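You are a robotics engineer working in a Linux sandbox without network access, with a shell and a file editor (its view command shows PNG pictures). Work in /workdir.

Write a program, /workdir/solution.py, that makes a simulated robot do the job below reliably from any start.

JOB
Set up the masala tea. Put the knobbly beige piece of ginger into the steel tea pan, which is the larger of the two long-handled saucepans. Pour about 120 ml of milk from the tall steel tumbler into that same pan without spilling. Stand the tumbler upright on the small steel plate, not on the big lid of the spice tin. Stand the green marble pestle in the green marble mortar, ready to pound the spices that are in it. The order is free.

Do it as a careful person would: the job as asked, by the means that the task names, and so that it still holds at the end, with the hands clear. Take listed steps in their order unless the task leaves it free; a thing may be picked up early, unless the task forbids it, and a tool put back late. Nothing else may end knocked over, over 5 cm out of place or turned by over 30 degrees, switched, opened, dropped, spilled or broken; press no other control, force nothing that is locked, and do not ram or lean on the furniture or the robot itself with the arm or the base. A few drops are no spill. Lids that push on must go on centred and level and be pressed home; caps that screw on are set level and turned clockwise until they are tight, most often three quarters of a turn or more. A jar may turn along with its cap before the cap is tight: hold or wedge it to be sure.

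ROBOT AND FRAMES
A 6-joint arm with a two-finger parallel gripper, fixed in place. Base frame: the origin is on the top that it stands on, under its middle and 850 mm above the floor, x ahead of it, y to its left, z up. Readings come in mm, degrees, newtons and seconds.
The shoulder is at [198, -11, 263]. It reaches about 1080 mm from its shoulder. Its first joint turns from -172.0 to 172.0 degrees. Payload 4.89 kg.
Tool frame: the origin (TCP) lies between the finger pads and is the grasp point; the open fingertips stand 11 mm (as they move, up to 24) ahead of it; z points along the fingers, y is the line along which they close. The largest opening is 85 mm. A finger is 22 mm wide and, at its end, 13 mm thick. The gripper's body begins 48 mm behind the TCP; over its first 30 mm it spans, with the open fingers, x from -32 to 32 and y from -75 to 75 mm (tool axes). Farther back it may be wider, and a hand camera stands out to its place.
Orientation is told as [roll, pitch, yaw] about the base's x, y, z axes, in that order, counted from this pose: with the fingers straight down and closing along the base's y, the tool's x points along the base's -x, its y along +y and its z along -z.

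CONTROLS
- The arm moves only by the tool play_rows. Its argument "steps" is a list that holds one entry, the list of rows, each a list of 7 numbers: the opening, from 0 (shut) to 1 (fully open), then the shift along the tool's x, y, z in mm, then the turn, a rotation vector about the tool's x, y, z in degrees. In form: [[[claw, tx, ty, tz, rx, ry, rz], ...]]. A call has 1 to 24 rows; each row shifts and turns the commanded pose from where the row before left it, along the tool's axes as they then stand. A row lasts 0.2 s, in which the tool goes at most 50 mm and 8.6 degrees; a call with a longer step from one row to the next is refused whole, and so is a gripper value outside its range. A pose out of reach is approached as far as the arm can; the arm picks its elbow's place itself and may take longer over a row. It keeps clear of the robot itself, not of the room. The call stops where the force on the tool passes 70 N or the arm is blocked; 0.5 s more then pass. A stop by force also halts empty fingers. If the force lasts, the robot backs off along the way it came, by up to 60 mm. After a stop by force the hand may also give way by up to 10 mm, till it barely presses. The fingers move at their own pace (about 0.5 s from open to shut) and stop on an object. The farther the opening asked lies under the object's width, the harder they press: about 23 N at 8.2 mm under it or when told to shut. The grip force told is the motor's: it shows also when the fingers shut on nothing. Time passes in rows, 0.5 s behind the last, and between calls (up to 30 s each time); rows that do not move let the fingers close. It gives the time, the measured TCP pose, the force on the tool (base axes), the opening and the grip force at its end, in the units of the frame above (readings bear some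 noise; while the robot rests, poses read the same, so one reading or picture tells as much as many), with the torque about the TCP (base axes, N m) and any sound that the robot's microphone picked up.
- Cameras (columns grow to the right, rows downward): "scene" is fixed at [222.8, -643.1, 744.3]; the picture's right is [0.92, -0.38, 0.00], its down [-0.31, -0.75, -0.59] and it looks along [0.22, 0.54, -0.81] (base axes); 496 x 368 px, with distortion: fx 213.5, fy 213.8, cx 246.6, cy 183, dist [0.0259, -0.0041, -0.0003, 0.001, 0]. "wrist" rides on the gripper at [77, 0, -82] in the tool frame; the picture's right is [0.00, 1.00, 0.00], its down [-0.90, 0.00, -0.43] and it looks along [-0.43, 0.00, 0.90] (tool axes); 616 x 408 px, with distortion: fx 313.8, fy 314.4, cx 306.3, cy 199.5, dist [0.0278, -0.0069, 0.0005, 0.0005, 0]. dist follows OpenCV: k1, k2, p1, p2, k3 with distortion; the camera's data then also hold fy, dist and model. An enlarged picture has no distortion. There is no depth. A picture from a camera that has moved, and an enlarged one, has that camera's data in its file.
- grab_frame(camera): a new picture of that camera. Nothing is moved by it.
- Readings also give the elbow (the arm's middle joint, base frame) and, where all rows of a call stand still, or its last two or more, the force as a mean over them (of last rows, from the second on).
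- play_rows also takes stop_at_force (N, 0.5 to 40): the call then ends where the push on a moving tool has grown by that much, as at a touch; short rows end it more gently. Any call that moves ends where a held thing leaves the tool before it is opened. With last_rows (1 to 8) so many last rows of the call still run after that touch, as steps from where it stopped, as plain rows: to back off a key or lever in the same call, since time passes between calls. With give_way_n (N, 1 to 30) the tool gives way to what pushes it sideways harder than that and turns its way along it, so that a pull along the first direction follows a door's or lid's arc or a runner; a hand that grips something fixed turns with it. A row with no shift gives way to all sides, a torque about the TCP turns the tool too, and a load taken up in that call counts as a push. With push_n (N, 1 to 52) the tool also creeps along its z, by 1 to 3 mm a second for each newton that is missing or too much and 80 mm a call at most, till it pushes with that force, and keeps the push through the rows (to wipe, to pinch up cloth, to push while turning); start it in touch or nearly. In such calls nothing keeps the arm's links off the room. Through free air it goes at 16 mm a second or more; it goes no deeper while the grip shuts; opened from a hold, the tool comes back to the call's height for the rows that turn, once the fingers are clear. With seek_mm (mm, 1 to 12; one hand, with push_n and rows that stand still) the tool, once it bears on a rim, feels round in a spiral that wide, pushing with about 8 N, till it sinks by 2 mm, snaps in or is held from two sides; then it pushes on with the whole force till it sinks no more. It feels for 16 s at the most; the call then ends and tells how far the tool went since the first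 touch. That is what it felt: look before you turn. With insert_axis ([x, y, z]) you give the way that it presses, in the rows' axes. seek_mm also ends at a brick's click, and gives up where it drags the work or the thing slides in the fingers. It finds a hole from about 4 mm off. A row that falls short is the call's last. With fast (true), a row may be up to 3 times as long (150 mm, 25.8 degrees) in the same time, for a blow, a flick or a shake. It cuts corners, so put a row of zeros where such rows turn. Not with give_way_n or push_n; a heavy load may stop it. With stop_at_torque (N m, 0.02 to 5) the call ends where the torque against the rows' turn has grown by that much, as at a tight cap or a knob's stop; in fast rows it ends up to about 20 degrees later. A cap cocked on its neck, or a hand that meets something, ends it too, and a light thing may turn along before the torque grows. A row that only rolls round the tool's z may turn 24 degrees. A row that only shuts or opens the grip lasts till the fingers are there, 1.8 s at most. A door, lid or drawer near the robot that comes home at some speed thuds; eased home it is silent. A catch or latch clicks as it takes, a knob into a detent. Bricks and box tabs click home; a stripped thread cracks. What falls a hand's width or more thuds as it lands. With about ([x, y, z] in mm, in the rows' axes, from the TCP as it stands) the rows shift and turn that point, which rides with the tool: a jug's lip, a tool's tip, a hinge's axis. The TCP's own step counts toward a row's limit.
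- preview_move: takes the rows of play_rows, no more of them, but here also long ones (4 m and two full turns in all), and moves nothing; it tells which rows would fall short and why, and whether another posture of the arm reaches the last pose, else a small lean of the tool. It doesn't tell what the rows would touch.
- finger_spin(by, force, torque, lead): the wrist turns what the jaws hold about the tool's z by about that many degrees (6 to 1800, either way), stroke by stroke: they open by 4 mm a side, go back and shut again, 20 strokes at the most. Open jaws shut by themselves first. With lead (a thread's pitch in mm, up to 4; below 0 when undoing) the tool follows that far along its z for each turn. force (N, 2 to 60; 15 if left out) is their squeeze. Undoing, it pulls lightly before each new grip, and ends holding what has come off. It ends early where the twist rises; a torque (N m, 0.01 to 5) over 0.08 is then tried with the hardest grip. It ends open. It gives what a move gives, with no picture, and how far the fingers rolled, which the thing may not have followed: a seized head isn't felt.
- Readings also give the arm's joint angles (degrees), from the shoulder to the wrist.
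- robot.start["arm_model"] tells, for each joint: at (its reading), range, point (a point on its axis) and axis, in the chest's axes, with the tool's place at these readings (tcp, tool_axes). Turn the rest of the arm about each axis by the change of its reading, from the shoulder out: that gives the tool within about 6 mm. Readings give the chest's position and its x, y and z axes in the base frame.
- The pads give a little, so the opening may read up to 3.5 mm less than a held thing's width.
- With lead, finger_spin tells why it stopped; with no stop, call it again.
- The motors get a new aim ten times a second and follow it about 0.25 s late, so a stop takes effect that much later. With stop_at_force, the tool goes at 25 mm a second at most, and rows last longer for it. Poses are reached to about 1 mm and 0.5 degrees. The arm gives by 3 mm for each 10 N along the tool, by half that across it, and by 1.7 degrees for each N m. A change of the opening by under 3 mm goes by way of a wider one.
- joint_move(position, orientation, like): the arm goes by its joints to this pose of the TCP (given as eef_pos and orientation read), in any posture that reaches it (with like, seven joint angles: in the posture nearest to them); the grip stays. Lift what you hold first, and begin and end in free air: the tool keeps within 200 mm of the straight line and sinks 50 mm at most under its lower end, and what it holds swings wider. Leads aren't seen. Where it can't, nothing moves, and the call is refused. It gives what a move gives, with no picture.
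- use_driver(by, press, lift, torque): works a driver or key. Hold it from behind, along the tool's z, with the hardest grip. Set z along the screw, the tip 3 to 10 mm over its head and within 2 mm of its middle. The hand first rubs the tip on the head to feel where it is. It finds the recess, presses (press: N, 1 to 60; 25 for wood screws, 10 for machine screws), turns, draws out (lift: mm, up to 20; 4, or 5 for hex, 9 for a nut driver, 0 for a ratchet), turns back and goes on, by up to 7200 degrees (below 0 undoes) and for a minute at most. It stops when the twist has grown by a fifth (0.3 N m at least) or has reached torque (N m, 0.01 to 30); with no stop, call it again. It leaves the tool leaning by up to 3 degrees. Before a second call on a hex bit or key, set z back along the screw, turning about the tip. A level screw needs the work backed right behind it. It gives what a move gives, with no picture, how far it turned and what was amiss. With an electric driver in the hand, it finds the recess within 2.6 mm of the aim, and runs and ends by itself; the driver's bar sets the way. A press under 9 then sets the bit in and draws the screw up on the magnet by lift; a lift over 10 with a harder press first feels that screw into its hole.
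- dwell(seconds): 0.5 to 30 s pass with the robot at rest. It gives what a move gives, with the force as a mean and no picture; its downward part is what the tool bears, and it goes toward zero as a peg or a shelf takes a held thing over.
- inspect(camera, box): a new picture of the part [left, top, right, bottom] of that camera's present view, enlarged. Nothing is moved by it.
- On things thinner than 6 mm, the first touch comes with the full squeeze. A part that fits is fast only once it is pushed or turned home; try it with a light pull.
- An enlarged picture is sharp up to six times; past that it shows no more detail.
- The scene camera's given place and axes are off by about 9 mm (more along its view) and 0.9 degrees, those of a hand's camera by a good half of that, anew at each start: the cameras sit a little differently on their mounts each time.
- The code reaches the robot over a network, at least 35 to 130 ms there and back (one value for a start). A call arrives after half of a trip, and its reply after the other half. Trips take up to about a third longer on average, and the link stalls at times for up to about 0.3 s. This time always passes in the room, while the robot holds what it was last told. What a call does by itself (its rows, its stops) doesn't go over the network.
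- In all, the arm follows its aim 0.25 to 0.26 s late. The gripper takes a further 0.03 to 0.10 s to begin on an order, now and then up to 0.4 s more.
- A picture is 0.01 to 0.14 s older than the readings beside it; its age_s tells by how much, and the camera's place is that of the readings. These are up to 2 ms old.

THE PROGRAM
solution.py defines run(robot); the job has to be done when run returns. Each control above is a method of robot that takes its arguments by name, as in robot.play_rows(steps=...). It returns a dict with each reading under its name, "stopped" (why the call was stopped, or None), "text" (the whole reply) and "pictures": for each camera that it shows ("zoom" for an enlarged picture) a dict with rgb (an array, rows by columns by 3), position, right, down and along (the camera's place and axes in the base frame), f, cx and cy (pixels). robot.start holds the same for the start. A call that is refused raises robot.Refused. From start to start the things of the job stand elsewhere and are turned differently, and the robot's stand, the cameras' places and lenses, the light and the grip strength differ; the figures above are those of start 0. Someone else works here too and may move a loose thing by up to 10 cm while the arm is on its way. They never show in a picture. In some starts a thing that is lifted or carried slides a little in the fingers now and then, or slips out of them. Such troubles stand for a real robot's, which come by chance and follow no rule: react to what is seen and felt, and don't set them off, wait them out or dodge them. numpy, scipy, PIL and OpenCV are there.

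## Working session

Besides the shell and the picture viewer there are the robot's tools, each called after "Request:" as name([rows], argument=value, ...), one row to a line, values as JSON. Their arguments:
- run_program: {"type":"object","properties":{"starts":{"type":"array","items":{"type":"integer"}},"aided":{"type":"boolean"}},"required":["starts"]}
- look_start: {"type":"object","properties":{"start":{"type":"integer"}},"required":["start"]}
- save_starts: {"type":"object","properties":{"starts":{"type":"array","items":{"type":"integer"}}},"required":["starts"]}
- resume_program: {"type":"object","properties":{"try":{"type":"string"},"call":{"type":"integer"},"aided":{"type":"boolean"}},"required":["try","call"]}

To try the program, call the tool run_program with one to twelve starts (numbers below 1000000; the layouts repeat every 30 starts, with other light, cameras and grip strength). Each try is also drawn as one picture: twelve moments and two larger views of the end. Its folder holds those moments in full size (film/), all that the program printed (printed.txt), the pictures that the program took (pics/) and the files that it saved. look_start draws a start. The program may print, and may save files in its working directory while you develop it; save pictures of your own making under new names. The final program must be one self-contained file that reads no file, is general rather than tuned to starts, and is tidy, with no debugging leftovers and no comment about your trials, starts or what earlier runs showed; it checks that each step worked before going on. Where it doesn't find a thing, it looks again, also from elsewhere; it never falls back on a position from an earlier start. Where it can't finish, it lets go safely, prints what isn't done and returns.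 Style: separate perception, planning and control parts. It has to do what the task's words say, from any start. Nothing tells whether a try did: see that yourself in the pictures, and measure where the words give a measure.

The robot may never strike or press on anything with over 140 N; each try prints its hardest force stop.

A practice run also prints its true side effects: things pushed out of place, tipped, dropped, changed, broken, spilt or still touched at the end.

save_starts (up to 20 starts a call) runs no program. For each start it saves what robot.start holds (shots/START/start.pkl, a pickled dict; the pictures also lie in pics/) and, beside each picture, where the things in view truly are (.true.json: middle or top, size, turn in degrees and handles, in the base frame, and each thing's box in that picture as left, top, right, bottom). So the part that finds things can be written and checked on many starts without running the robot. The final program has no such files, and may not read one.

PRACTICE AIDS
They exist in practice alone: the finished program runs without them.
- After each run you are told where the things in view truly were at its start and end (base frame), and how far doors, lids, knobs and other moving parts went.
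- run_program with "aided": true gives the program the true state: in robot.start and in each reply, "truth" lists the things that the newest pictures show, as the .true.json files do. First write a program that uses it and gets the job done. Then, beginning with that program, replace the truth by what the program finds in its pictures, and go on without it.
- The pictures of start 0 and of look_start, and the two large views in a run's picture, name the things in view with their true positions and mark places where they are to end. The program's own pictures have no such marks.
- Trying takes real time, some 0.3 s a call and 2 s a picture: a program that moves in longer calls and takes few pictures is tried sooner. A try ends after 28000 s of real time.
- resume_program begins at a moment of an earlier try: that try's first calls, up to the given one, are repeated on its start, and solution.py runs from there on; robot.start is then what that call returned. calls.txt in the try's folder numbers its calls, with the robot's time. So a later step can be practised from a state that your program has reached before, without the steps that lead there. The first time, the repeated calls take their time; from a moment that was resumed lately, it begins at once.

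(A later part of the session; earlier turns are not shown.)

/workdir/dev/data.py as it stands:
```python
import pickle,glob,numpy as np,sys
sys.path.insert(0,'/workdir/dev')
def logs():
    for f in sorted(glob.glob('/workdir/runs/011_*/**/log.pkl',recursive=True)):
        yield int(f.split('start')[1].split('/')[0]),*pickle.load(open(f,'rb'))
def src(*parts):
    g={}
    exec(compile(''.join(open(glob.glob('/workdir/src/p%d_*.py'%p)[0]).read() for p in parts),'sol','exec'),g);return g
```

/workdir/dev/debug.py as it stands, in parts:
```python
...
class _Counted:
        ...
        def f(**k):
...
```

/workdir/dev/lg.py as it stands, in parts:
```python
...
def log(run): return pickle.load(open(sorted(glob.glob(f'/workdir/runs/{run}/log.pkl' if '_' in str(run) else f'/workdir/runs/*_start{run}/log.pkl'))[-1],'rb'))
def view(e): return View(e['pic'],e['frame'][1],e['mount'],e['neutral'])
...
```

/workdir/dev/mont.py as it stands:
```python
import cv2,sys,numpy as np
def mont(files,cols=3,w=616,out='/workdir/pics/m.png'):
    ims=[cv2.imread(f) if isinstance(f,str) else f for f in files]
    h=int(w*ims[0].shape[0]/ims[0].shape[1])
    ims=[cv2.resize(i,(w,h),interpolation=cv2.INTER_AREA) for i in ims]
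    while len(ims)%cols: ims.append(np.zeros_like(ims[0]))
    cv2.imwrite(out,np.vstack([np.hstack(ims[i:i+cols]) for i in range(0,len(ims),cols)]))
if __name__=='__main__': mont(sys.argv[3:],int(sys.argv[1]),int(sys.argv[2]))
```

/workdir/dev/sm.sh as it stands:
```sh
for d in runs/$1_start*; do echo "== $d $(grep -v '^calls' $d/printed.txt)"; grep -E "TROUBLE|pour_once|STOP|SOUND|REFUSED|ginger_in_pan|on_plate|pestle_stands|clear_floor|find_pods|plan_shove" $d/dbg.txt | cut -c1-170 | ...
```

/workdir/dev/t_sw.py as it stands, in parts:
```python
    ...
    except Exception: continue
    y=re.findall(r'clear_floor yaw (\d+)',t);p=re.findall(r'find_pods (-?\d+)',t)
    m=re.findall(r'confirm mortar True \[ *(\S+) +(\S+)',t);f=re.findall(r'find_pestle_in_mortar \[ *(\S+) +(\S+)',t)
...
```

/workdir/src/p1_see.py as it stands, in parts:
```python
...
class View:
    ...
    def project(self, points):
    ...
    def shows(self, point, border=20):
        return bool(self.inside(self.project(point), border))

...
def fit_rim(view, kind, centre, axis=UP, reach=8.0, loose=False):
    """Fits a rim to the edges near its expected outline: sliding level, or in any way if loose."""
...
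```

Request:
run_program(starts=[412,413,414,415,416,417,419,406,418,403,402,407])

```text
start 412: the program ran to its end; ended at 781 s after 275 calls; force stops 0; side effects: none; picture: runs/037_start412/film.png
truly, at the start (base frame, mm): ginger piece middle [588.0, -739.0, 7.0], turned 91.0 degrees; steel tea pan middle [772.0, -461.0, 176.0], turned 135.0 degrees; tall steel tumbler middle [279.0, -403.0, 53.0], turned -102.0 degrees; small steel plate middle [353.0, -124.0, 7.0], turned 100.0 degrees; marble pestle middle [462.0, -428.0, 15.0], turned -164.0 degrees; marble mortar middle [457.0, -607.0, 27.0], turned 174.0 degrees
truly, at the end (base frame, mm): steel tea pan middle [772.0, -461.0, 176.0], turned 135.0 degrees; tall steel tumbler middle [355.0, -127.0, 57.0], turned -84.0 degrees; small steel plate middle [353.0, -124.0, 7.0], turned 100.0 degrees; marble pestle middle [456.0, -604.0, 68.0], turned -12.0 degrees; marble mortar middle [457.0, -606.0, 27.0], turned 174.0 degrees; clove middle [463.0, -584.0, 22.0], turned -98.0 degrees; cardamom pod middle [462.0, -626.0, 21.0], turned 118.0 degrees; small steel cup middle [481.0, -276.0, 15.0], turned -45.0 degrees; left burner knob middle [692.0, -628.0, 56.0], turned to 0.0 degrees (shut 0.0, open 165.0)
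truly, parts that move: left burner knob turns from 0 (shut) to 165 (open) degrees: 0 at the start, 0 to 0 on the way, 0 at the end; right burner knob turns from 0 (shut) to 165 (open) degrees: 0 at the start, 0 to 0 on the way, 0 at the end; left pantry cupboard door turns from 0 (shut) to 108 (open) degrees: 0 at the start, 0 to 0 on the way, 0 at the end; right crockery cupboard door turns from 0 (shut) to 108 (open) degrees: 0 at the start, 0 to 0 on the way, 0 at the end
calls 275 pics 41 cpu 76 t 780.6

start 413: the program ran to its end; ended at 660 s after 241 calls; force stops 0; side effects: none; picture: runs/037_start413/film.png
truly, at the start (base frame, mm): ginger piece middle [597.0, -595.0, 7.0], turned -157.0 degrees; steel tea pan middle [772.0, -461.0, 176.0], turned 135.0 degrees; tall steel tumbler middle [226.0, -284.0, 53.0], turned -65.0 degrees; small steel plate middle [353.0, -204.0, 7.0], turned 152.0 degrees; marble pestle middle [434.0, -436.0, 15.0], turned 159.0 degrees; marble mortar middle [400.0, -551.0, 27.0], turned -68.0 degrees
truly, at the end (base frame, mm): steel tea pan middle [772.0, -461.0, 176.0], turned 135.0 degrees; tall steel tumbler middle [351.0, -203.0, 57.0], turned -94.0 degrees; small steel plate middle [353.0, -204.0, 7.0], turned 152.0 degrees; marble pestle middle [399.0, -557.0, 68.0], turned -117.0 degrees; marble mortar middle [400.0, -551.0, 27.0], turned -68.0 degrees; clove middle [417.0, -565.0, 21.0], turned 103.0 degrees; cardamom pod middle [414.0, -544.0, 20.0], turned -115.0 degrees; cardamom pod middle [399.0, -534.0, 20.0], turned 138.0 degrees; clove middle [393.0, -539.0, 19.0], turned 106.0 degrees; left burner knob middle [692.0, -628.0, 56.0], turned to 0.0 degrees (shut 0.0,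 open 165.0); small steel cup middle [481.0, -276.0, 15.0], turned -45.0 degrees; gas stove middle [921.0, -626.0, 56.0], turned -47.0 degrees
truly, parts that move: left burner knob turns from 0 (shut) to 165 (open) degrees: 0 at the start, 0 to 0 on the way, 0 at the end; right burner knob turns from 0 (shut) to 165 (open) degrees: 0 at the start, 0 to 0 on the way, 0 at the end
calls 241 pics 39 cpu 74 t 659.6

start 414: the program ran to its end; ended at 836 s after 295 calls; force stops 0; side effects: none; picture: runs/037_start414/film.png
truly, at the start (base frame, mm): ginger piece middle [673.0, -775.0, 7.0], turned 22.0 degrees; steel tea pan middle [772.0, -461.0, 176.0], turned 135.0 degrees; tall steel tumbler middle [267.0, -224.0, 53.0], turned -80.0 degrees; small steel plate middle [376.0, -134.0, 7.0], turned -122.0 degrees; marble pestle middle [464.0, -595.0, 15.0], turned -45.0 degrees; marble mortar middle [367.0, -519.0, 27.0], turned 114.0 degrees
truly, at the end (base frame, mm): steel tea pan middle [772.0, -461.0, 176.0], turned 135.0 degrees; tall steel tumbler middle [375.0, -134.0, 57.0], turned -171.0 degrees; small steel plate middle [376.0, -134.0, 7.0], turned -122.0 degrees; marble pestle middle [369.0, -516.0, 68.0], turned 125.0 degrees; marble mortar middle [367.0, -519.0, 27.0], turned 114.0 degrees; clove middle [380.0, -530.0, 20.0], turned -101.0 degrees; clove middle [375.0, -534.0, 20.0], turned -83.0 degrees; cardamom pod middle [367.0, -537.0, 20.0], turned -47.0 degrees; clove middle [370.0, -495.0, 22.0], turned 176.0 degrees; cardamom pod middle [350.0, -526.0, 21.0], turned 83.0 degrees; left burner knob middle [692.0, -628.0, 56.0], turned to 0.0 degrees (shut 0.0, open 165.0); peppercorn middle [483.0,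 -279.0, 6.0], turned -45.0 degrees; small steel cup middle [481.0, -276.0, 15.0], turned -45.0 degrees; peppercorn middle [490.0, -279.0, 6.0], turned -143.0 degrees; peppercorn middle [477.0, -278.0, 6.0], turned 29.0 degrees; peppercorn middle [473.0, -276.0, 6.0], turned 64.0 degrees
truly, parts that move: left burner knob turns from 0 (shut) to 165 (open) degrees: 0 at the start, 0 to 0 on the way, 0 at the end; right burner knob turns from 0 (shut) to 165 (open) degrees: 0 at the start, 0 to 0 on the way, 0 at the end; left pantry cupboard door turns from 0 (shut) to 108 (open) degrees: 0 at the start, 0 to 0 on the way, 0 at the end
calls 295 pics 43 cpu 72 t 835.8

start 415: the program ran to its end; ended at 768 s after 311 calls; force stops 0; side effects: none; picture: runs/037_start415/film.png
truly, at the start (base frame, mm): ginger piece middle [680.0, -753.0, 7.0], turned 128.0 degrees; steel tea pan middle [772.0, -461.0, 176.0], turned 135.0 degrees; tall steel tumbler middle [190.0, -302.0, 53.0], turned 153.0 degrees; small steel plate middle [434.0, -145.0, 7.0], turned 61.0 degrees; marble pestle middle [474.0, -431.0, 15.0], turned -47.0 degrees; marble mortar middle [412.0, -564.0, 27.0], turned -66.0 degrees
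truly, at the end (base frame, mm): steel tea pan middle [772.0, -461.0, 176.0], turned 135.0 degrees; tall steel tumbler middle [431.0, -147.0, 57.0], turned 113.0 degrees; small steel plate middle [434.0, -145.0, 7.0], turned 61.0 degrees; marble pestle middle [411.0, -564.0, 68.0], turned 131.0 degrees; marble mortar middle [412.0, -564.0, 27.0], turned -66.0 degrees; clove middle [387.0, -576.0, 25.0], turned 21.0 degrees; clove middle [390.0, -549.0, 23.0], turned 32.0 degrees; clove middle [393.0, -557.0, 20.0], turned 115.0 degrees; clove middle [398.0, -546.0, 21.0], turned 117.0 degrees; cardamom pod middle [405.0, -543.0, 22.0], turned 131.0 degrees; cardamom pod middle [416.0, -545.0, 22.0], turned -111.0 degrees; small steel cup middle [481.0, -276.0, 15.0], turned -45.0 degrees; peppercorn middle [482.0, -270.0, 6.0], turned -16.0 degrees; peppercorn middle [475.0, -264.0, 6.0], turned 113.0 degrees; peppercorn middle [485.0, -263.0, 6.0], turned -41.0 degrees; left burner knob middle [692.0, -628.0, 56.0], turned to 0.0 degrees (shut 0.0, open 165.0)
truly, parts that move: left burner knob turns from 0 (shut) to 165 (open) degrees: 0 at the start, 0 to 0 on the way, 0 at the end; right burner knob turns from 0 (shut) to 165 (open) degrees: 0 at the start, 0 to 0 on the way, 0 at the end; left pantry cupboard door turns from 0 (shut) to 108 (open) degrees: 0 at the start, 0 to 0 on the way, 0 at the end
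calls 311 pics 45 cpu 76 t 767.7

start 416: the program ran to its end; ended at 823 s after 275 calls; force stops 0; side effects: none; picture: runs/037_start416/film.png
truly, at the start (base frame, mm): ginger piece middle [909.0, -93.0, 7.0], turned -31.0 degrees; steel tea pan middle [872.0, 220.0, 176.0], turned 180.0 degrees; tall steel tumbler middle [348.0, -101.0, 53.0], turned 180.0 degrees; small steel plate middle [222.0, 234.0, 7.0], turned -86.0 degrees; marble pestle middle [791.0, -122.0, 15.0], turned 31.0 degrees; marble mortar middle [657.0, -95.0, 27.0], turned -23.0 degrees
truly, at the end (base frame, mm): steel tea pan middle [872.0, 220.0, 176.0], turned -180.0 degrees; tall steel tumbler middle [223.0, 233.0, 57.0], turned -138.0 degrees; small steel plate middle [222.0, 234.0, 7.0], turned -86.0 degrees; marble pestle middle [659.0, -97.0, 68.0], turned 174.0 degrees; marble mortar middle [657.0, -95.0, 27.0], turned -23.0 degrees; clove middle [647.0, -121.0, 25.0], turned 61.0 degrees; clove middle [671.0, -84.0, 20.0], turned 125.0 degrees; clove middle [635.0, -101.0, 22.0], turned 103.0 degrees; left burner knob middle [933.0, 45.0, 56.0], turned to 0.0 degrees (shut 0.0, open 165.0); small steel cup middle [535.0, 145.0, 15.0], turned 0.0 degrees
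truly, parts that move: left burner knob turns from 0 (shut) to 165 (open) degrees: 0 at the start, 0 to 0 on the way, 0 at the end; right burner knob turns from 0 (shut) to 165 (open) degrees: 0 at the start, 0 to 0 on the way, 0 at the end; left pantry cupboard door turns from 0 (shut) to 108 (open) degrees: 0 at the start, 0 to 0 on the way, 0 at the end
calls 275 pics 44 cpu 80 t 822.6

start 417: the program ran to its end; ended at 660 s after 252 calls; force stops 0; side effects: none; picture: runs/037_start417/film.png
truly, at the start (base frame, mm): ginger piece middle [387.0, -412.0, 7.0], turned 98.0 degrees; steel tea pan middle [737.0, -425.0, 176.0], turned 135.0 degrees; tall steel tumbler middle [283.0, -254.0, 53.0], turned -69.0 degrees; small steel plate middle [359.0, -105.0, 7.0], turned -124.0 degrees; marble pestle middle [522.0, -417.0, 15.0], turned -159.0 degrees; marble mortar middle [385.0, -536.0, 27.0], turned -72.0 degrees
truly, at the end (base frame, mm): tall steel tumbler middle [360.0, -106.0, 57.0], turned -69.0 degrees; small steel plate middle [359.0, -105.0, 7.0], turned -124.0 degrees; marble pestle middle [382.0, -541.0, 68.0], turned 88.0 degrees; marble mortar middle [385.0, -536.0, 27.0], turned -72.0 degrees; clove middle [400.0, -535.0, 19.0], turned 89.0 degrees; cardamom pod middle [391.0, -524.0, 20.0], turned -149.0 degrees; cardamom pod middle [383.0, -516.0, 21.0], turned 130.0 degrees; clove middle [373.0, -517.0, 21.0], turned 62.0 degrees; clove middle [363.0, -523.0, 22.0], turned 53.0 degrees; left burner knob middle [657.0, -593.0, 56.0], turned to 0.0 degrees (shut 0.0, open 165.0); left pan support middle [795.0, -479.0, 103.0], turned -47.0 degrees; small steel cup middle [446.0, -240.0, 15.0], turned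 -45.0 degrees; gas stove middle [886.0, -591.0, 56.0], turned -47.0 degrees; right burner knob middle [842.0, -789.0, 56.0], turned to 0.0 degrees (shut 0.0, open 165.0)
truly, parts that move: left burner knob turns from 0 (shut) to 165 (open) degrees: 0 at the start, 0 to 0 on the way, 0 at the end; right burner knob turns from 0 (shut) to 165 (open) degrees: 0 at the start, 0 to 0 on the way, 0 at the end; right crockery cupboard door turns from 0 (shut) to 108 (open) degrees: 0 at the start, 0 to 0 on the way, 0 at the end
calls 252 pics 39 cpu 63 t 659.8

start 419: the program ran to its end; ended at 740 s after 280 calls; force stops 0; side effects: none; picture: runs/037_start419/film.png
truly, at the start (base frame, mm): ginger piece middle [412.0, -433.0, 7.0], turned -154.0 degrees; steel tea pan middle [772.0, -461.0, 176.0], turned 135.0 degrees; tall steel tumbler middle [238.0, -271.0, 53.0], turned 163.0 degrees; small steel plate middle [396.0, -109.0, 7.0], turned -14.0 degrees; marble pestle middle [501.0, -502.0, 15.0], turned -71.0 degrees; marble mortar middle [392.0, -542.0, 27.0], turned 129.0 degrees
truly, at the end (base frame, mm): steel tea pan middle [772.0, -461.0, 176.0], turned 135.0 degrees; tall steel tumbler middle [394.0, -113.0, 57.0], turned 146.0 degrees; small steel plate middle [396.0, -109.0, 7.0], turned -14.0 degrees; marble pestle middle [392.0, -541.0, 68.0], turned 74.0 degrees; marble mortar middle [392.0, -542.0, 27.0], turned 129.0 degrees; clove middle [416.0, -538.0, 22.0], turned -40.0 degrees; clove middle [417.0, -547.0, 23.0], turned -133.0 degrees; clove middle [411.0, -524.0, 24.0], turned -158.0 degrees; clove middle [411.0, -553.0, 21.0], turned -75.0 degrees; cardamom pod middle [401.0, -559.0, 21.0],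 turned -21.0 degrees; cardamom pod middle [386.0, -559.0, 20.0], turned 91.0 degrees; small steel cup middle [481.0, -276.0, 15.0], turned -45.0 degrees; left pan support middle [830.0, -515.0, 103.0], turned -47.0 degrees; gas stove middle [921.0, -626.0, 56.0], turned -47.0 degrees
truly, parts that move: left burner knob turns from 0 (shut) to 165 (open) degrees: 0 at the start, 0 to 0 on the way, 0 at the end; right burner knob turns from 0 (shut) to 165 (open) degrees: 0 at the start, 0 to 0 on the way, 0 at the end
calls 280 pics 43 cpu 82 t 739.9

start 406: the program ran to its end; ended at 1166 s after 443 calls; force stops 0; side effects: none; picture: runs/037_start406/film.png
truly, at the start (base frame, mm): ginger piece middle [397.0, -444.0, 7.0], turned 25.0 degrees; steel tea pan middle [772.0, -461.0, 176.0], turned 135.0 degrees; tall steel tumbler middle [185.0, -295.0, 53.0], turned -105.0 degrees; small steel plate middle [378.0, -191.0, 7.0], turned -88.0 degrees; marble pestle middle [562.0, -513.0, 15.0], turned -89.0 degrees; marble mortar middle [497.0, -493.0, 27.0], turned -45.0 degrees
truly, at the end (base frame, mm): steel tea pan middle [772.0, -461.0, 176.0], turned 135.0 degrees; tall steel tumbler middle [379.0, -194.0, 57.0], turned -137.0 degrees; small steel plate middle [378.0, -191.0, 7.0], turned -88.0 degrees; marble pestle middle [496.0, -500.0, 68.0], turned 125.0 degrees; marble mortar middle [496.0, -493.0, 27.0], turned -45.0 degrees; clove middle [470.0, -502.0, 25.0], turned 33.0 degrees; clove middle [475.0, -491.0, 21.0], turned 87.0 degrees; clove middle [480.0, -482.0, 20.0], turned 105.0 degrees; cardamom pod middle [486.0, -477.0, 21.0], turned 154.0 degrees; left burner knob middle [692.0, -628.0, 56.0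], turned to 0.0 degrees (shut 0.0, open 165.0); small steel cup middle [481.0, -276.0, 15.0], turned -45.0 degrees; left pan support middle [830.0, -514.0, 103.0], turned -47.0 degrees
truly, parts that move: left burner knob turns from 0 (shut) to 165 (open) degrees: 0 at the start, 0 to 0 on the way, 0 at the end; right burner knob turns from 0 (shut) to 165 (open) degrees: 0 at the start, 0 to 0 on the way, 0 at the end; right crockery cupboard door turns from 0 (shut) to 108 (open) degrees: 0 at the start, 0 to 0 on the way, 0 at the end
calls 443 pics 70 cpu 234 t 1165.4

start 418: the program ran to its end; ended at 683 s after 243 calls; force stops 0; side effects: none; picture: runs/037_start418/film.png
truly, at the start (base frame, mm): ginger piece middle [496.0, -644.0, 7.0], turned 112.0 degrees; steel tea pan middle [772.0, -461.0, 176.0], turned 135.0 degrees; tall steel tumbler middle [303.0, -387.0, 53.0], turned 158.0 degrees; small steel plate middle [351.0, -170.0, 7.0], turned 53.0 degrees; marble pestle middle [565.0, -438.0, 15.0], turned 59.0 degrees; marble mortar middle [399.0, -546.0, 27.0], turned -11.0 degrees
truly, at the end (base frame, mm): steel tea pan middle [772.0, -461.0, 176.0], turned 135.0 degrees; tall steel tumbler middle [350.0, -174.0, 57.0], turned 176.0 degrees; small steel plate middle [352.0, -170.0, 7.0], turned 53.0 degrees; marble pestle middle [403.0, -551.0, 68.0], turned -20.0 degrees; marble mortar middle [399.0, -546.0, 27.0], turned -11.0 degrees; clove middle [423.0, -537.0, 22.0], turned 126.0 degrees; clove middle [403.0, -568.0, 21.0], turned 4.0 degrees; cardamom pod middle [392.0, -534.0, 20.0], turned -61.0 degrees; left burner knob middle [692.0, -628.0, 56.0], turned to 0.0 degrees (shut 0.0, open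 165.0); small steel cup middle [481.0, -276.0, 15.0], turned -45.0 degrees; left pan support middle [830.0, -514.0, 103.0], turned -47.0 degrees; gas stove middle [922.0, -626.0, 56.0], turned -47.0 degrees
truly, parts that move: left burner knob turns from 0 (shut) to 165 (open) degrees: 0 at the start, 0 to 0 on the way, 0 at the end; right burner knob turns from 0 (shut) to 165 (open) degrees: 0 at the start, 0 to 0 on the way, 0 at the end; right crockery cupboard door turns from 0 (shut) to 108 (open) degrees: 0 at the start, 0 to 0 on the way, 0 at the end
calls 243 pics 39 cpu 82 t 683.2

start 403: the program ran to its end; ended at 776 s after 304 calls; force stops 0; side effects: none; picture: runs/037_start403/film.png
truly, at the start (base frame, mm): ginger piece middle [612.0, -773.0, 7.0], turned -144.0 degrees; steel tea pan middle [772.0, -461.0, 176.0], turned 135.0 degrees; tall steel tumbler middle [340.0, -340.0, 53.0], turned 106.0 degrees; small steel plate middle [344.0, 21.0, 7.0], turned 177.0 degrees; marble pestle middle [515.0, -486.0, 15.0], turned -152.0 degrees; marble mortar middle [379.0, -530.0, 27.0], turned 40.0 degrees
truly, at the end (base frame, mm): steel tea pan middle [772.0, -461.0, 176.0], turned 135.0 degrees; tall steel tumbler middle [342.0, 16.0, 57.0], turned 130.0 degrees; small steel plate middle [344.0, 21.0, 7.0], turned 177.0 degrees; marble pestle middle [388.0, -525.0, 68.0], turned -125.0 degrees; marble mortar middle [380.0, -530.0, 27.0], turned 40.0 degrees; clove middle [387.0, -553.0, 23.0], turned 105.0 degrees; clove middle [379.0, -546.0, 19.0], turned 168.0 degrees; clove middle [372.0, -539.0, 19.0], turned -163.0 degrees; cardamom pod middle [364.0, -536.0, 20.0], turned -118.0 degrees; peppercorn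 middle [483.0, -279.0, 6.0], turned -45.0 degrees; small steel cup middle [481.0, -276.0, 15.0], turned -45.0 degrees; peppercorn middle [477.0, -278.0, 6.0], turned 29.0 degrees; peppercorn middle [473.0, -276.0, 6.0], turned 64.0 degrees; left pan support middle [830.0, -514.0, 103.0], turned -47.0 degrees
truly, parts that move: left burner knob turns from 0 (shut) to 165 (open) degrees: 0 at the start, 0 to 0 on the way, 0 at the end; right burner knob turns from 0 (shut) to 165 (open) degrees: 0 at the start, 0 to 0 on the way, 0 at the end; left pantry cupboard door turns from 0 (shut) to 108 (open) degrees: 0 at the start, 0 to 0 on the way, 0 at the end
calls 304 pics 47 cpu 101 t 776.2

start 402: the program ran to its end; ended at 703 s after 282 calls; force stops 0; side effects: none; picture: runs/037_start402/film.png
truly, at the start (base frame, mm): ginger piece middle [1056.0, -35.0, 7.0], turned -60.0 degrees; steel tea pan middle [872.0, 220.0, 176.0], turned 180.0 degrees; tall steel tumbler middle [354.0, 35.0, 53.0], turned 106.0 degrees; small steel plate middle [342.0, 174.0, 7.0], turned -14.0 degrees; marble pestle middle [740.0, -129.0, 15.0], turned 22.0 degrees; marble mortar middle [682.0, 6.0, 27.0], turned 143.0 degrees
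truly, at the end (base frame, mm): steel tea pan middle [872.0, 220.0, 176.0], turned -180.0 degrees; tall steel tumbler middle [341.0, 170.0, 57.0], turned 147.0 degrees; small steel plate middle [342.0, 174.0, 7.0], turned -14.0 degrees; marble pestle middle [681.0, 13.0, 68.0], turned -40.0 degrees; marble mortar middle [682.0, 6.0, 27.0], turned 143.0 degrees; clove middle [701.0, -3.0, 21.0], turned -91.0 degrees; cardamom pod middle [692.0, -8.0, 20.0], turned -15.0 degrees; cardamom pod middle [677.0, -8.0, 20.0], turned 94.0 degrees; clove middle [698.0, 8.0, 20.0], turned -34.0 degrees; clove middle [704.0, 12.0, 21.0], turned -73.0 degrees; clove middle [698.0, 26.0, 23.0], turned -139.0 degrees; small steel cup middle [535.0, 145.0, 15.0], turned 0.0 degrees; left pan support middle [951.0, 223.0, 103.0], turned -2.0 degrees
truly, parts that move: left burner knob turns from 0 (shut) to 165 (open) degrees: 0 at the start, 0 to 0 on the way, 0 at the end; right burner knob turns from 0 (shut) to 165 (open) degrees: 0 at the start, 0 to 0 on the way, 0 at the end; left pantry cupboard door turns from 0 (shut) to 108 (open) degrees: 0 at the start, 0 to 0 on the way, 0 at the end
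calls 282 pics 41 cpu 67 t 703.1

start 407: the program ran to its end; ended at 631 s after 234 calls; force stops 0; side effects: none; picture: runs/037_start407/film.png
truly, at the start (base frame, mm): ginger piece middle [511.0, -612.0, 7.0], turned -9.0 degrees; steel tea pan middle [772.0, -461.0, 176.0], turned 135.0 degrees; tall steel tumbler middle [214.0, -310.0, 53.0], turned 107.0 degrees; small steel plate middle [385.0, -167.0, 7.0], turned 110.0 degrees; marble pestle middle [465.0, -571.0, 15.0], turned -123.0 degrees; marble mortar middle [373.0, -519.0, 27.0], turned 162.0 degrees
truly, at the end (base frame, mm): steel tea pan middle [772.0, -461.0, 176.0], turned 135.0 degrees; tall steel tumbler middle [385.0, -167.0, 57.0], turned 89.0 degrees; small steel plate middle [385.0, -167.0, 7.0], turned 110.0 degrees; marble pestle middle [370.0, -513.0, 68.0], turned -25.0 degrees; marble mortar middle [373.0, -519.0, 27.0], turned 162.0 degrees; cardamom pod middle [388.0, -528.0, 20.0], turned 3.0 degrees; clove middle [388.0, -520.0, 20.0], turned -48.0 degrees; clove middle [387.0, -511.0, 20.0], turned -65.0 degrees; cardamom pod middle [378.0, -531.0, 20.0], turned 93.0 degrees; clove middle [383.0, -495.0, 24.0], turned -116.0 degrees; clove middle [362.0, -531.0, 19.0], turned -45.0 degrees; peppercorn middle [483.0, -279.0, 6.0], turned -45.0 degrees; small steel cup middle [481.0, -276.0, 15.0], turned -45.0 degrees; peppercorn middle [490.0, -279.0, 6.0], turned -143.0 degrees; peppercorn middle [477.0, -278.0, 6.0], turned 29.0 degrees; peppercorn middle [473.0, -276.0, 6.0], turned 64.0 degrees
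truly, parts that move: left burner knob turns from 0 (shut) to 165 (open) degrees: 0 at the start, 0 to 0 on the way, 0 at the end; right burner knob turns from 0 (shut) to 165 (open) degrees: 0 at the start, 0 to 0 on the way, 0 at the end; left pantry cupboard door turns from 0 (shut) to 108 (open) degrees: 0 at the start, 0 to 0 on the way, 0 at the end
calls 234 pics 39 cpu 66 t 630.6
```

```bash
cd /workdir; cp -r src src_v20; sh dev/sm.sh 037 | sed 's/ginger_in_pan True/G/g; s/tumbler_on_plate True/T/g; s/pestle_stands True/P/g; s/clear_floor yaw/cf/g; s/find_pods/pods/g; s/plan_shove \([a-z]*\) [^|]*/shove \1/g; s/pour_once extra//g' | cut -c1-700; grep -c "track_pestle True" runs/037*/dbg.txt | tr '\n' ' '
```

```text
== runs/037_start402 
shove ginger|shove ginger|shove ginger|G| 0.0 poured 120 left 79|T|pods -82|cf 96 17.23|P|
== runs/037_start403 
shove ginger|shove ginger|shove ginger|G| 0.0 poured 126 left 71|T|pods 172|cf 348 19.53|cf 348 17.21|P|
== runs/037_start406 
G|TROUBLE in snap the tumbler has slid in the fingers [ 657.1 -636.3  281.5   35.1   50.8] 64.1 None| 0.0 poured 123 left 77|TROUBLE in snap the tumbler has slid in the fingers [ 408.2 -491.7  179.4   95.6   48.6] 63.7 stopped in row 14: the force on the tool changed by as much as was ask|TROUBLE in move the hand was stopped [ 186.5 -295.3   57.2  113.6   92. ] 62.9 stopped in row 7: the force on the tool changed by as much as was asked; the commande|TROUBLE in go there is no clear way [ 185.9 -294.6   62.6  113.7   94.3] 85.2 stopped in row 2: the force on the tool changed by as much as was asked; the commanded|TROUBLE in go there is no clear way [ 185.9 -294.6   62.6  113.7   94.3] 85.2 st
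== runs/037_start407 
G| 0.0 poured 118 left 85|T|pods -69|cf 108 17.02|P|
== runs/037_start412 
G| 0.0 poured 119 left 82|T|pods -55|cf 126 19.70|cf 126 16.90|P|
== runs/037_start413 
G| 0.0 poured 119 left 82|T|pods 68|cf 66 17.20|P|
== runs/037_start414 
shove ginger|shove ginger|shove ginger|G| 0.0 poured 117 left 87|T|pods -111|cf 246 18.08|cf 246 17.02|P|
== runs/037_start415 
shove ginger|shove ginger|shove ginger|G| 0.0 poured 125 left 65|T|pods 67|cf 246 20.60|cf 246 17.60|P|
== runs/037_start416 
G| 0.0 poured 122 left 75|T|pods 110|cf 288 17.20|P|
== runs/037_start417 
G| 0.0 poured 119 left 82|T|pods 61|cf 240 17.05|P|
== runs/037_start418 
G| 0.0 poured 120 left 83|T|pods 118|cf 120 17.38|P|
== runs/037_start419 
G| 0.0 poured 120 left 80|T|pods -99|cf 84 21.16|cf 84 17.43|P|
runs/037_start402/dbg.txt:1 runs/037_start403/dbg.txt:3 runs/037_start406/dbg.txt:0 runs/037_start407/dbg.txt:0 runs/037_start412/dbg.txt:0 runs/037_start413/dbg.txt:1 runs/037_start414/dbg.txt:0 runs/037_start415/dbg.txt:1 runs/037_start416/dbg.txt:1 runs/037_start417/dbg.txt:0 runs/037_start418/dbg.txt:0 runs/037_start419/dbg.txt:0 
```

```bash
cd /workdir; grep -v -E "miss|dwell" runs/037_start406/dbg.txt | sed -E 's/ stopped in row.*//' | cut -c1-200 | sed -n '12,95p'; for s in 402 403 413 415 416; do echo == $s; grep -E "take pestle|find_held_pestle|track_pestle True|touch_down|bed_pestle" runs/037_start$s/dbg.txt | sed -n '/take pestle/,$p'| sed -E 's/^\[[0-9]*\] //; s/touch_down ([0-9.a-zN]+) .*/td \1/; s/take pestle \[.*\] w/take w/; s/find_held_pestle hold foot/FH/; s/ pic.*//; s/ +/ /g' | tr '\n' '|'; echo; done
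```

```text
[111] confirm tumbler True [ 184.7 -294.4  104.5] az0 el90 pic19
[118] take tumbler [ 186.8 -299.    56.5  114.    80. ] w69.7 hold foot[-55.4  -0.2  14.5] up80.1
[120] find_held_tumbler hold foot[-55.7   0.   15.3] up79.4 0.91 pic20 w69.7
[122] weigh 282.6 [113.7  80.1]
[127] weigh 284.5 [-24.2  51.5]
[129] find_held_tumbler hold foot[-42.6  -0.   16.1] up79.2 0.99 pic21 w66.1
[129] confirm pan False [ 828. -515.  209.] az0 el90 pic21
[134] find_held_tumbler hold foot[-36.7  -0.   16.4] up78.6 0.97 pic22 w64.6
[134] confirm pan False [ 828. -515.  209.] az0 el90 pic22
[138] find_held_tumbler hold foot[-36.9  -0.   16.1] up78.6 1.00 pic23 w64.6
[143] find_held_tumbler hold foot[-34.2  -0.   15.8] up78.8 0.93 pic24 w64.8
[143] confirm pan False [ 828. -515.  209.] az0 el90 pic24
[147] find_held_tumbler hold foot[-34.5  -0.   15.6] up79.0 0.95 pic25 w64.8
[151] find_held_tumbler hold foot[-31.8  -0.   14.7] up79.4 0.93 pic26 w64.1
[151] TROUBLE in snap the tumbler has slid in the fingers [ 657.1 -636.3  281.5   35.1   50.8] 64.1 None
[158] find_held_tumbler hold foot[-32.3   0.   14.9] up79.4 0.73 pic27 w64.1
[161] touch_down 2.20 [ 185.3 -296. ]
[163] stand_tumbler True
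[188] survey dir-44.9 -144 h135 mortar [ 497.4 -492. ]; pan [ 827.9 -515.1]; tin [587.8 -19.6]; tumbler [ 186.2 -296.7]; plate [ 378.5 -190.5]; cup [ 481.4 -274.8]; pestle [ 566.2 -512.7] 87
[193] confirm tumbler True [ 186.1 -297.4  104.5] az0 el90 pic33
[197] weigh 1.0 [113.6  80.1]
[199] confirm tumbler True [ 186.4 -297.5  104.5] az0 el90 pic34
[207] take tumbler [ 188.4 -302.1   56.5  114.    80. ] w68.5 hold foot[-54.7  -0.6  14.4] up80.1
[209] find_held_tumbler hold foot[-54.9   0.   16.2] up79.3 0.94 pic35 w68.5
[211] weigh 283.0 [114.   80.1]
[217] weigh 281.1 [-24.1  51.1]
[219] find_held_tumbler hold foot[-47.7  -0.   18.5] up77.7 0.95 pic36 w66.8
[219] confirm pan True [ 827.2 -514.6  209. ] az0 el90 pic36
[224] find_held_tumbler hold foot[-47.3  -0.   18.2] up77.7 0.99 pic37 w66.8
[233] weigh 159.8 [-24.1  50.9]
[233] pour_once extra 0.0 poured 123 left 77
[238] find_held_tumbler hold foot[-42.8  -0.   18.5] up76.8 0.70 pic38 w65.9
[238] confirm plate False [ 378.5 -190.5   12.5] az0 el90 pic38
[242] find_held_tumbler hold foot[-29.1   0.   16.5] up76.7 0.96 pic39 w63.7
[242] TROUBLE in snap the tumbler has slid in the fingers [ 408.2 -491.7  179.4   95.6   48.6] 63.7
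[248] find_held_tumbler hold foot[-36.6   0.   -9.3] up95.3 0.70 pic40 w62.9
[250] TROUBLE in move the hand was stopped [ 186.5 -295.3   57.2  113.6   92. ] 62.9
[255] TROUBLE in go there is no clear way [ 185.9 -294.6   62.6  113.7   94.3] 85.2
[255] TROUBLE in go there is no clear way [ 185.9 -294.6   62.6  113.7   94.3] 85.2
[255] TROUBLE in go there is no clear way [ 185.9 -294.6   62.6  113.7   94.3] 85.2
[255] TROUBLE in go there is no clear way [ 185.9 -294.6   62.6  113.7   94.3] 85.2
[255] TROUBLE in go there is no clear way [ 185.9 -294.6   62.6  113.7   94.3] 85.2
[255] TROUBLE in survey the worktop cannot be looked over [ 185.9 -294.6   62.6  113.7   94.3] 85.2
[282] survey dir-44.9 -144 h135 mortar [ 497.5 -492. ]; pan [ 828.  -514.9]; tin [588.  -19.6]; tumbler [ 178.7 -277.2]; plate [ 378.4 -190.2]; cup [ 481.6 -274.8]; pestle [ 566.2 -512.9] 87
[287] confirm tumbler True [ 178.7 -277.8  104.5] az0 el90 pic46
[287] tumbler_on_plate False
[291] confirm plate True [ 377.6 -191.1   12.5] az0 el90 pic47
[295] confirm tumbler True [ 178.7 -277.7  104.5] az0 el90 pic48
[299] confirm tumbler True [ 178.6 -277.4  104.5] az0 el90 pic49
[307] take tumbler [ 181.1 -281.7   56.5  120.    80. ] w69.0 hold foot[-54.5   0.5  14.4] up79.9
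[312] find_held_tumbler hold foot[-54.6  -0.   15.8] up79.0 0.79 pic50 w69.0
[312] confirm plate True [ 377.  -191.8   12.5] az0 el90 pic50
[316] find_held_tumbler hold foot[-54.9   0.   15.6] up79.0 0.89 pic51 w69.0
[319] touch_down 4.06 [ 378.6 -193.1]
[321] stand_tumbler True
[325] confirm tumbler True [ 378.  -192.6  108.5] az0 el90 pic52
[329] confirm plate True [ 378.5 -190.1   12.5] az0 el90 pic53
[329] tumbler_on_plate True
[351] survey dir-44.9 -144 h136 mortar [ 497.5 -492. ]; pan [ 827.6 -515. ]; tin [588.  -19.5]; tumbler [ 379.5 -193. ]; plate [ 378.5 -190.2]; cup [ 481.7 -274.8]; pestle [ 565.5 -512. ] 87
[356] confirm mortar True [ 496.7 -492.2   54. ] az0 el90 pic59
[356] find_pods 84
[361] confirm pestle False [ 565.5 -512.    15.4] az87 el0 pic60
[371] confirm pestle True [ 564.  -513.1   15.4] az-89 el0 pic62
[372] plan_shove pestle 4 [ 564.6 -557.8   28.4   90.9   28. ] [ 565.6 -622.8   28.4   90.9   28. ]
[372] plan_shove pestle 4 [ 564.6 -557.8   28.4   90.9   28. ] [ 565.6 -622.8   28.4   90.9   28. ]
[377] confirm pestle True [ 563.2 -514.3   15.4] az-89 el0 pic63
[388] confirm pestle True [ 563.6 -580.5   15.4] az-88 el0 pic64
[392] confirm pestle True [ 563.4 -580.7   15.4] az-88 el0 pic65
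[399] take pestle [ 564.4 -605.3   28.4   92.2   28. ] w29.6 hold foot[60.7  0.3 46.7] up-62.3
[404] confirm mortar True [ 496.8 -493.3   54. ] az0 el90 pic66
[404] find_held_pestle hold foot[61.6  0.  45. ] up-64.5 0.98 pic66 w29.6
[404] track_pestle False
[409] find_held_pestle hold foot[61.3 -0.  45.9] up-64.4 0.83 pic67 w29.6
[409] track_pestle False
[413] touch_down 55.81 [ 517.6 -452.8]
[419] touch_down 20.88 [ 504.4 -503.6]
[422] rub 20.52
[425] rub 17.75
[428] rub 17.24
[431] rub 17.32
[431] clear_floor yaw 246 17.32
[431] bed_pestle 17.32
[439] confirm mortar True [ 495.8 -493.8   54. ] az0 el90 pic68
[443] find_pestle_in_mortar [ 495.8 -499.8   68.5] az0 el90 0.06 pic69 w85.1
== 402
take w29.4 hold foot[49.2 0.5 58.8] up-48.3|FH[44.9 -0. 65.7] up-41.7 0.95|track_pestle True|FH[44. -0. 67.] up-44.7 0.82|td 54.82|td 21.47|bed_pestle 17.23|
== 403
take w29.8 hold foot[53.7 0.6 43.1] up-62.0|FH[53.1 0. 46.8] up-58.0 0.92|FH[55.2 -0. 50.4] up-61.2 0.87|track_pestle True|FH[55.7 -0. 49.7] up-61.8 0.80|td 53.75|td 23.70|bed_pestle 19.53|FH[56.6 0. 39.6] up-67.1 0.88|track_pestle True|FH[55.6 -0. 50.5] up-60.3 0.85|track_pestle True|FH[61.8 -0. 50.1] up-61.9 0.80|td 62.93|td 17.62|bed_pestle 17.21|
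== 413
take w29.5 hold foot[47.9 1.2 59.8] up-47.7|FH[47.8 -0. 64. ] up-43.1 0.90|track_pestle True|FH[49. -0. 62.7] up-45.2 0.82|td 53.95|td 20.38|bed_pestle 17.20|
== 415
take w29.7 hold foot[47.3 0.6 58.8] up-47.7|FH[44.7 -0. 64. ] up-46.1 0.92|track_pestle True|FH[43.8 -0. 64.3] up-47.2 0.90|td 54.61|td 21.40|bed_pestle 20.60|FH[43. 0. 64.1] up-45.3 0.97|FH[44.6 0. 65.1] up-49.2 0.90|td 55.20|td 20.93|bed_pestle 17.60|
== 416
take w29.7 hold foot[54.5 -0.8 53.9] up-55.0|FH[56.2 -0. 53.7] up-54.7 0.95|FH[57.3 -0. 51. ] up-59.6 0.82|track_pestle True|FH[56.8 -0. 51.7] up-59.0 0.82|td 55.52|td 20.50|bed_pestle 17.20|
```

```bash
cd /workdir; python3 dev/lg.py 037_start406:21 22 24 36 38 40; python3 -c "
import cv2;im=cv2.imread('pics/m.png');cv2.imwrite('pics/m.png',cv2.resize(im,None,fx=.75,fy=.75,interpolation=cv2.INTER_AREA))"; cat > /tmp/t.py <<'E'
import sys;sys.path.insert(0,'/workdir/dev')
from lg import *
L=log('037_start406')
for i,n in((21,'pan'),(22,'pan'),(23,'pan'),(24,'pan'),(25,'pan'),(36,'pan'),(38,'plate'),(39,'plate')):
    e=L[i];v=view(e);c=e['things'][n][0];f=fit_rim(v,n,c);print(i,n,c,v.project(c),v.shows(c,8),f.centre,round(f.support,2))
E
python3 /tmp/t.py
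```

```text
21 pan [ 828. -515.  209.] [307.1  41.9] True [ 827.3 -514.1  209. ] 0.47
22 pan [ 828. -515.  209.] [305.5  35.5] True [ 828. -515.  209.] 0.0
23 pan [ 828. -515.  209.] [308.9  44.2] True [ 828.2 -514.7  209. ] 0.39
24 pan [ 828. -515.  209.] [305.5  43. ] True [ 830.  -513.8  209. ] 0.32
25 pan [ 828. -515.  209.] [305.7  42.8] True [ 828.4 -515.   209. ] 0.3
36 pan [ 827.9 -515.1  209. ] [306.9  39.1] True [ 827.2 -514.6  209. ] 0.56
38 plate [ 378.5 -190.5   12.5] [310.2  39.2] True [ 377.1 -191.8   12.5] 0.44
39 plate [ 378.5 -190.5   12.5] [306.3  40.9] True [ 378.5 -190.5   12.5] 0.0
```

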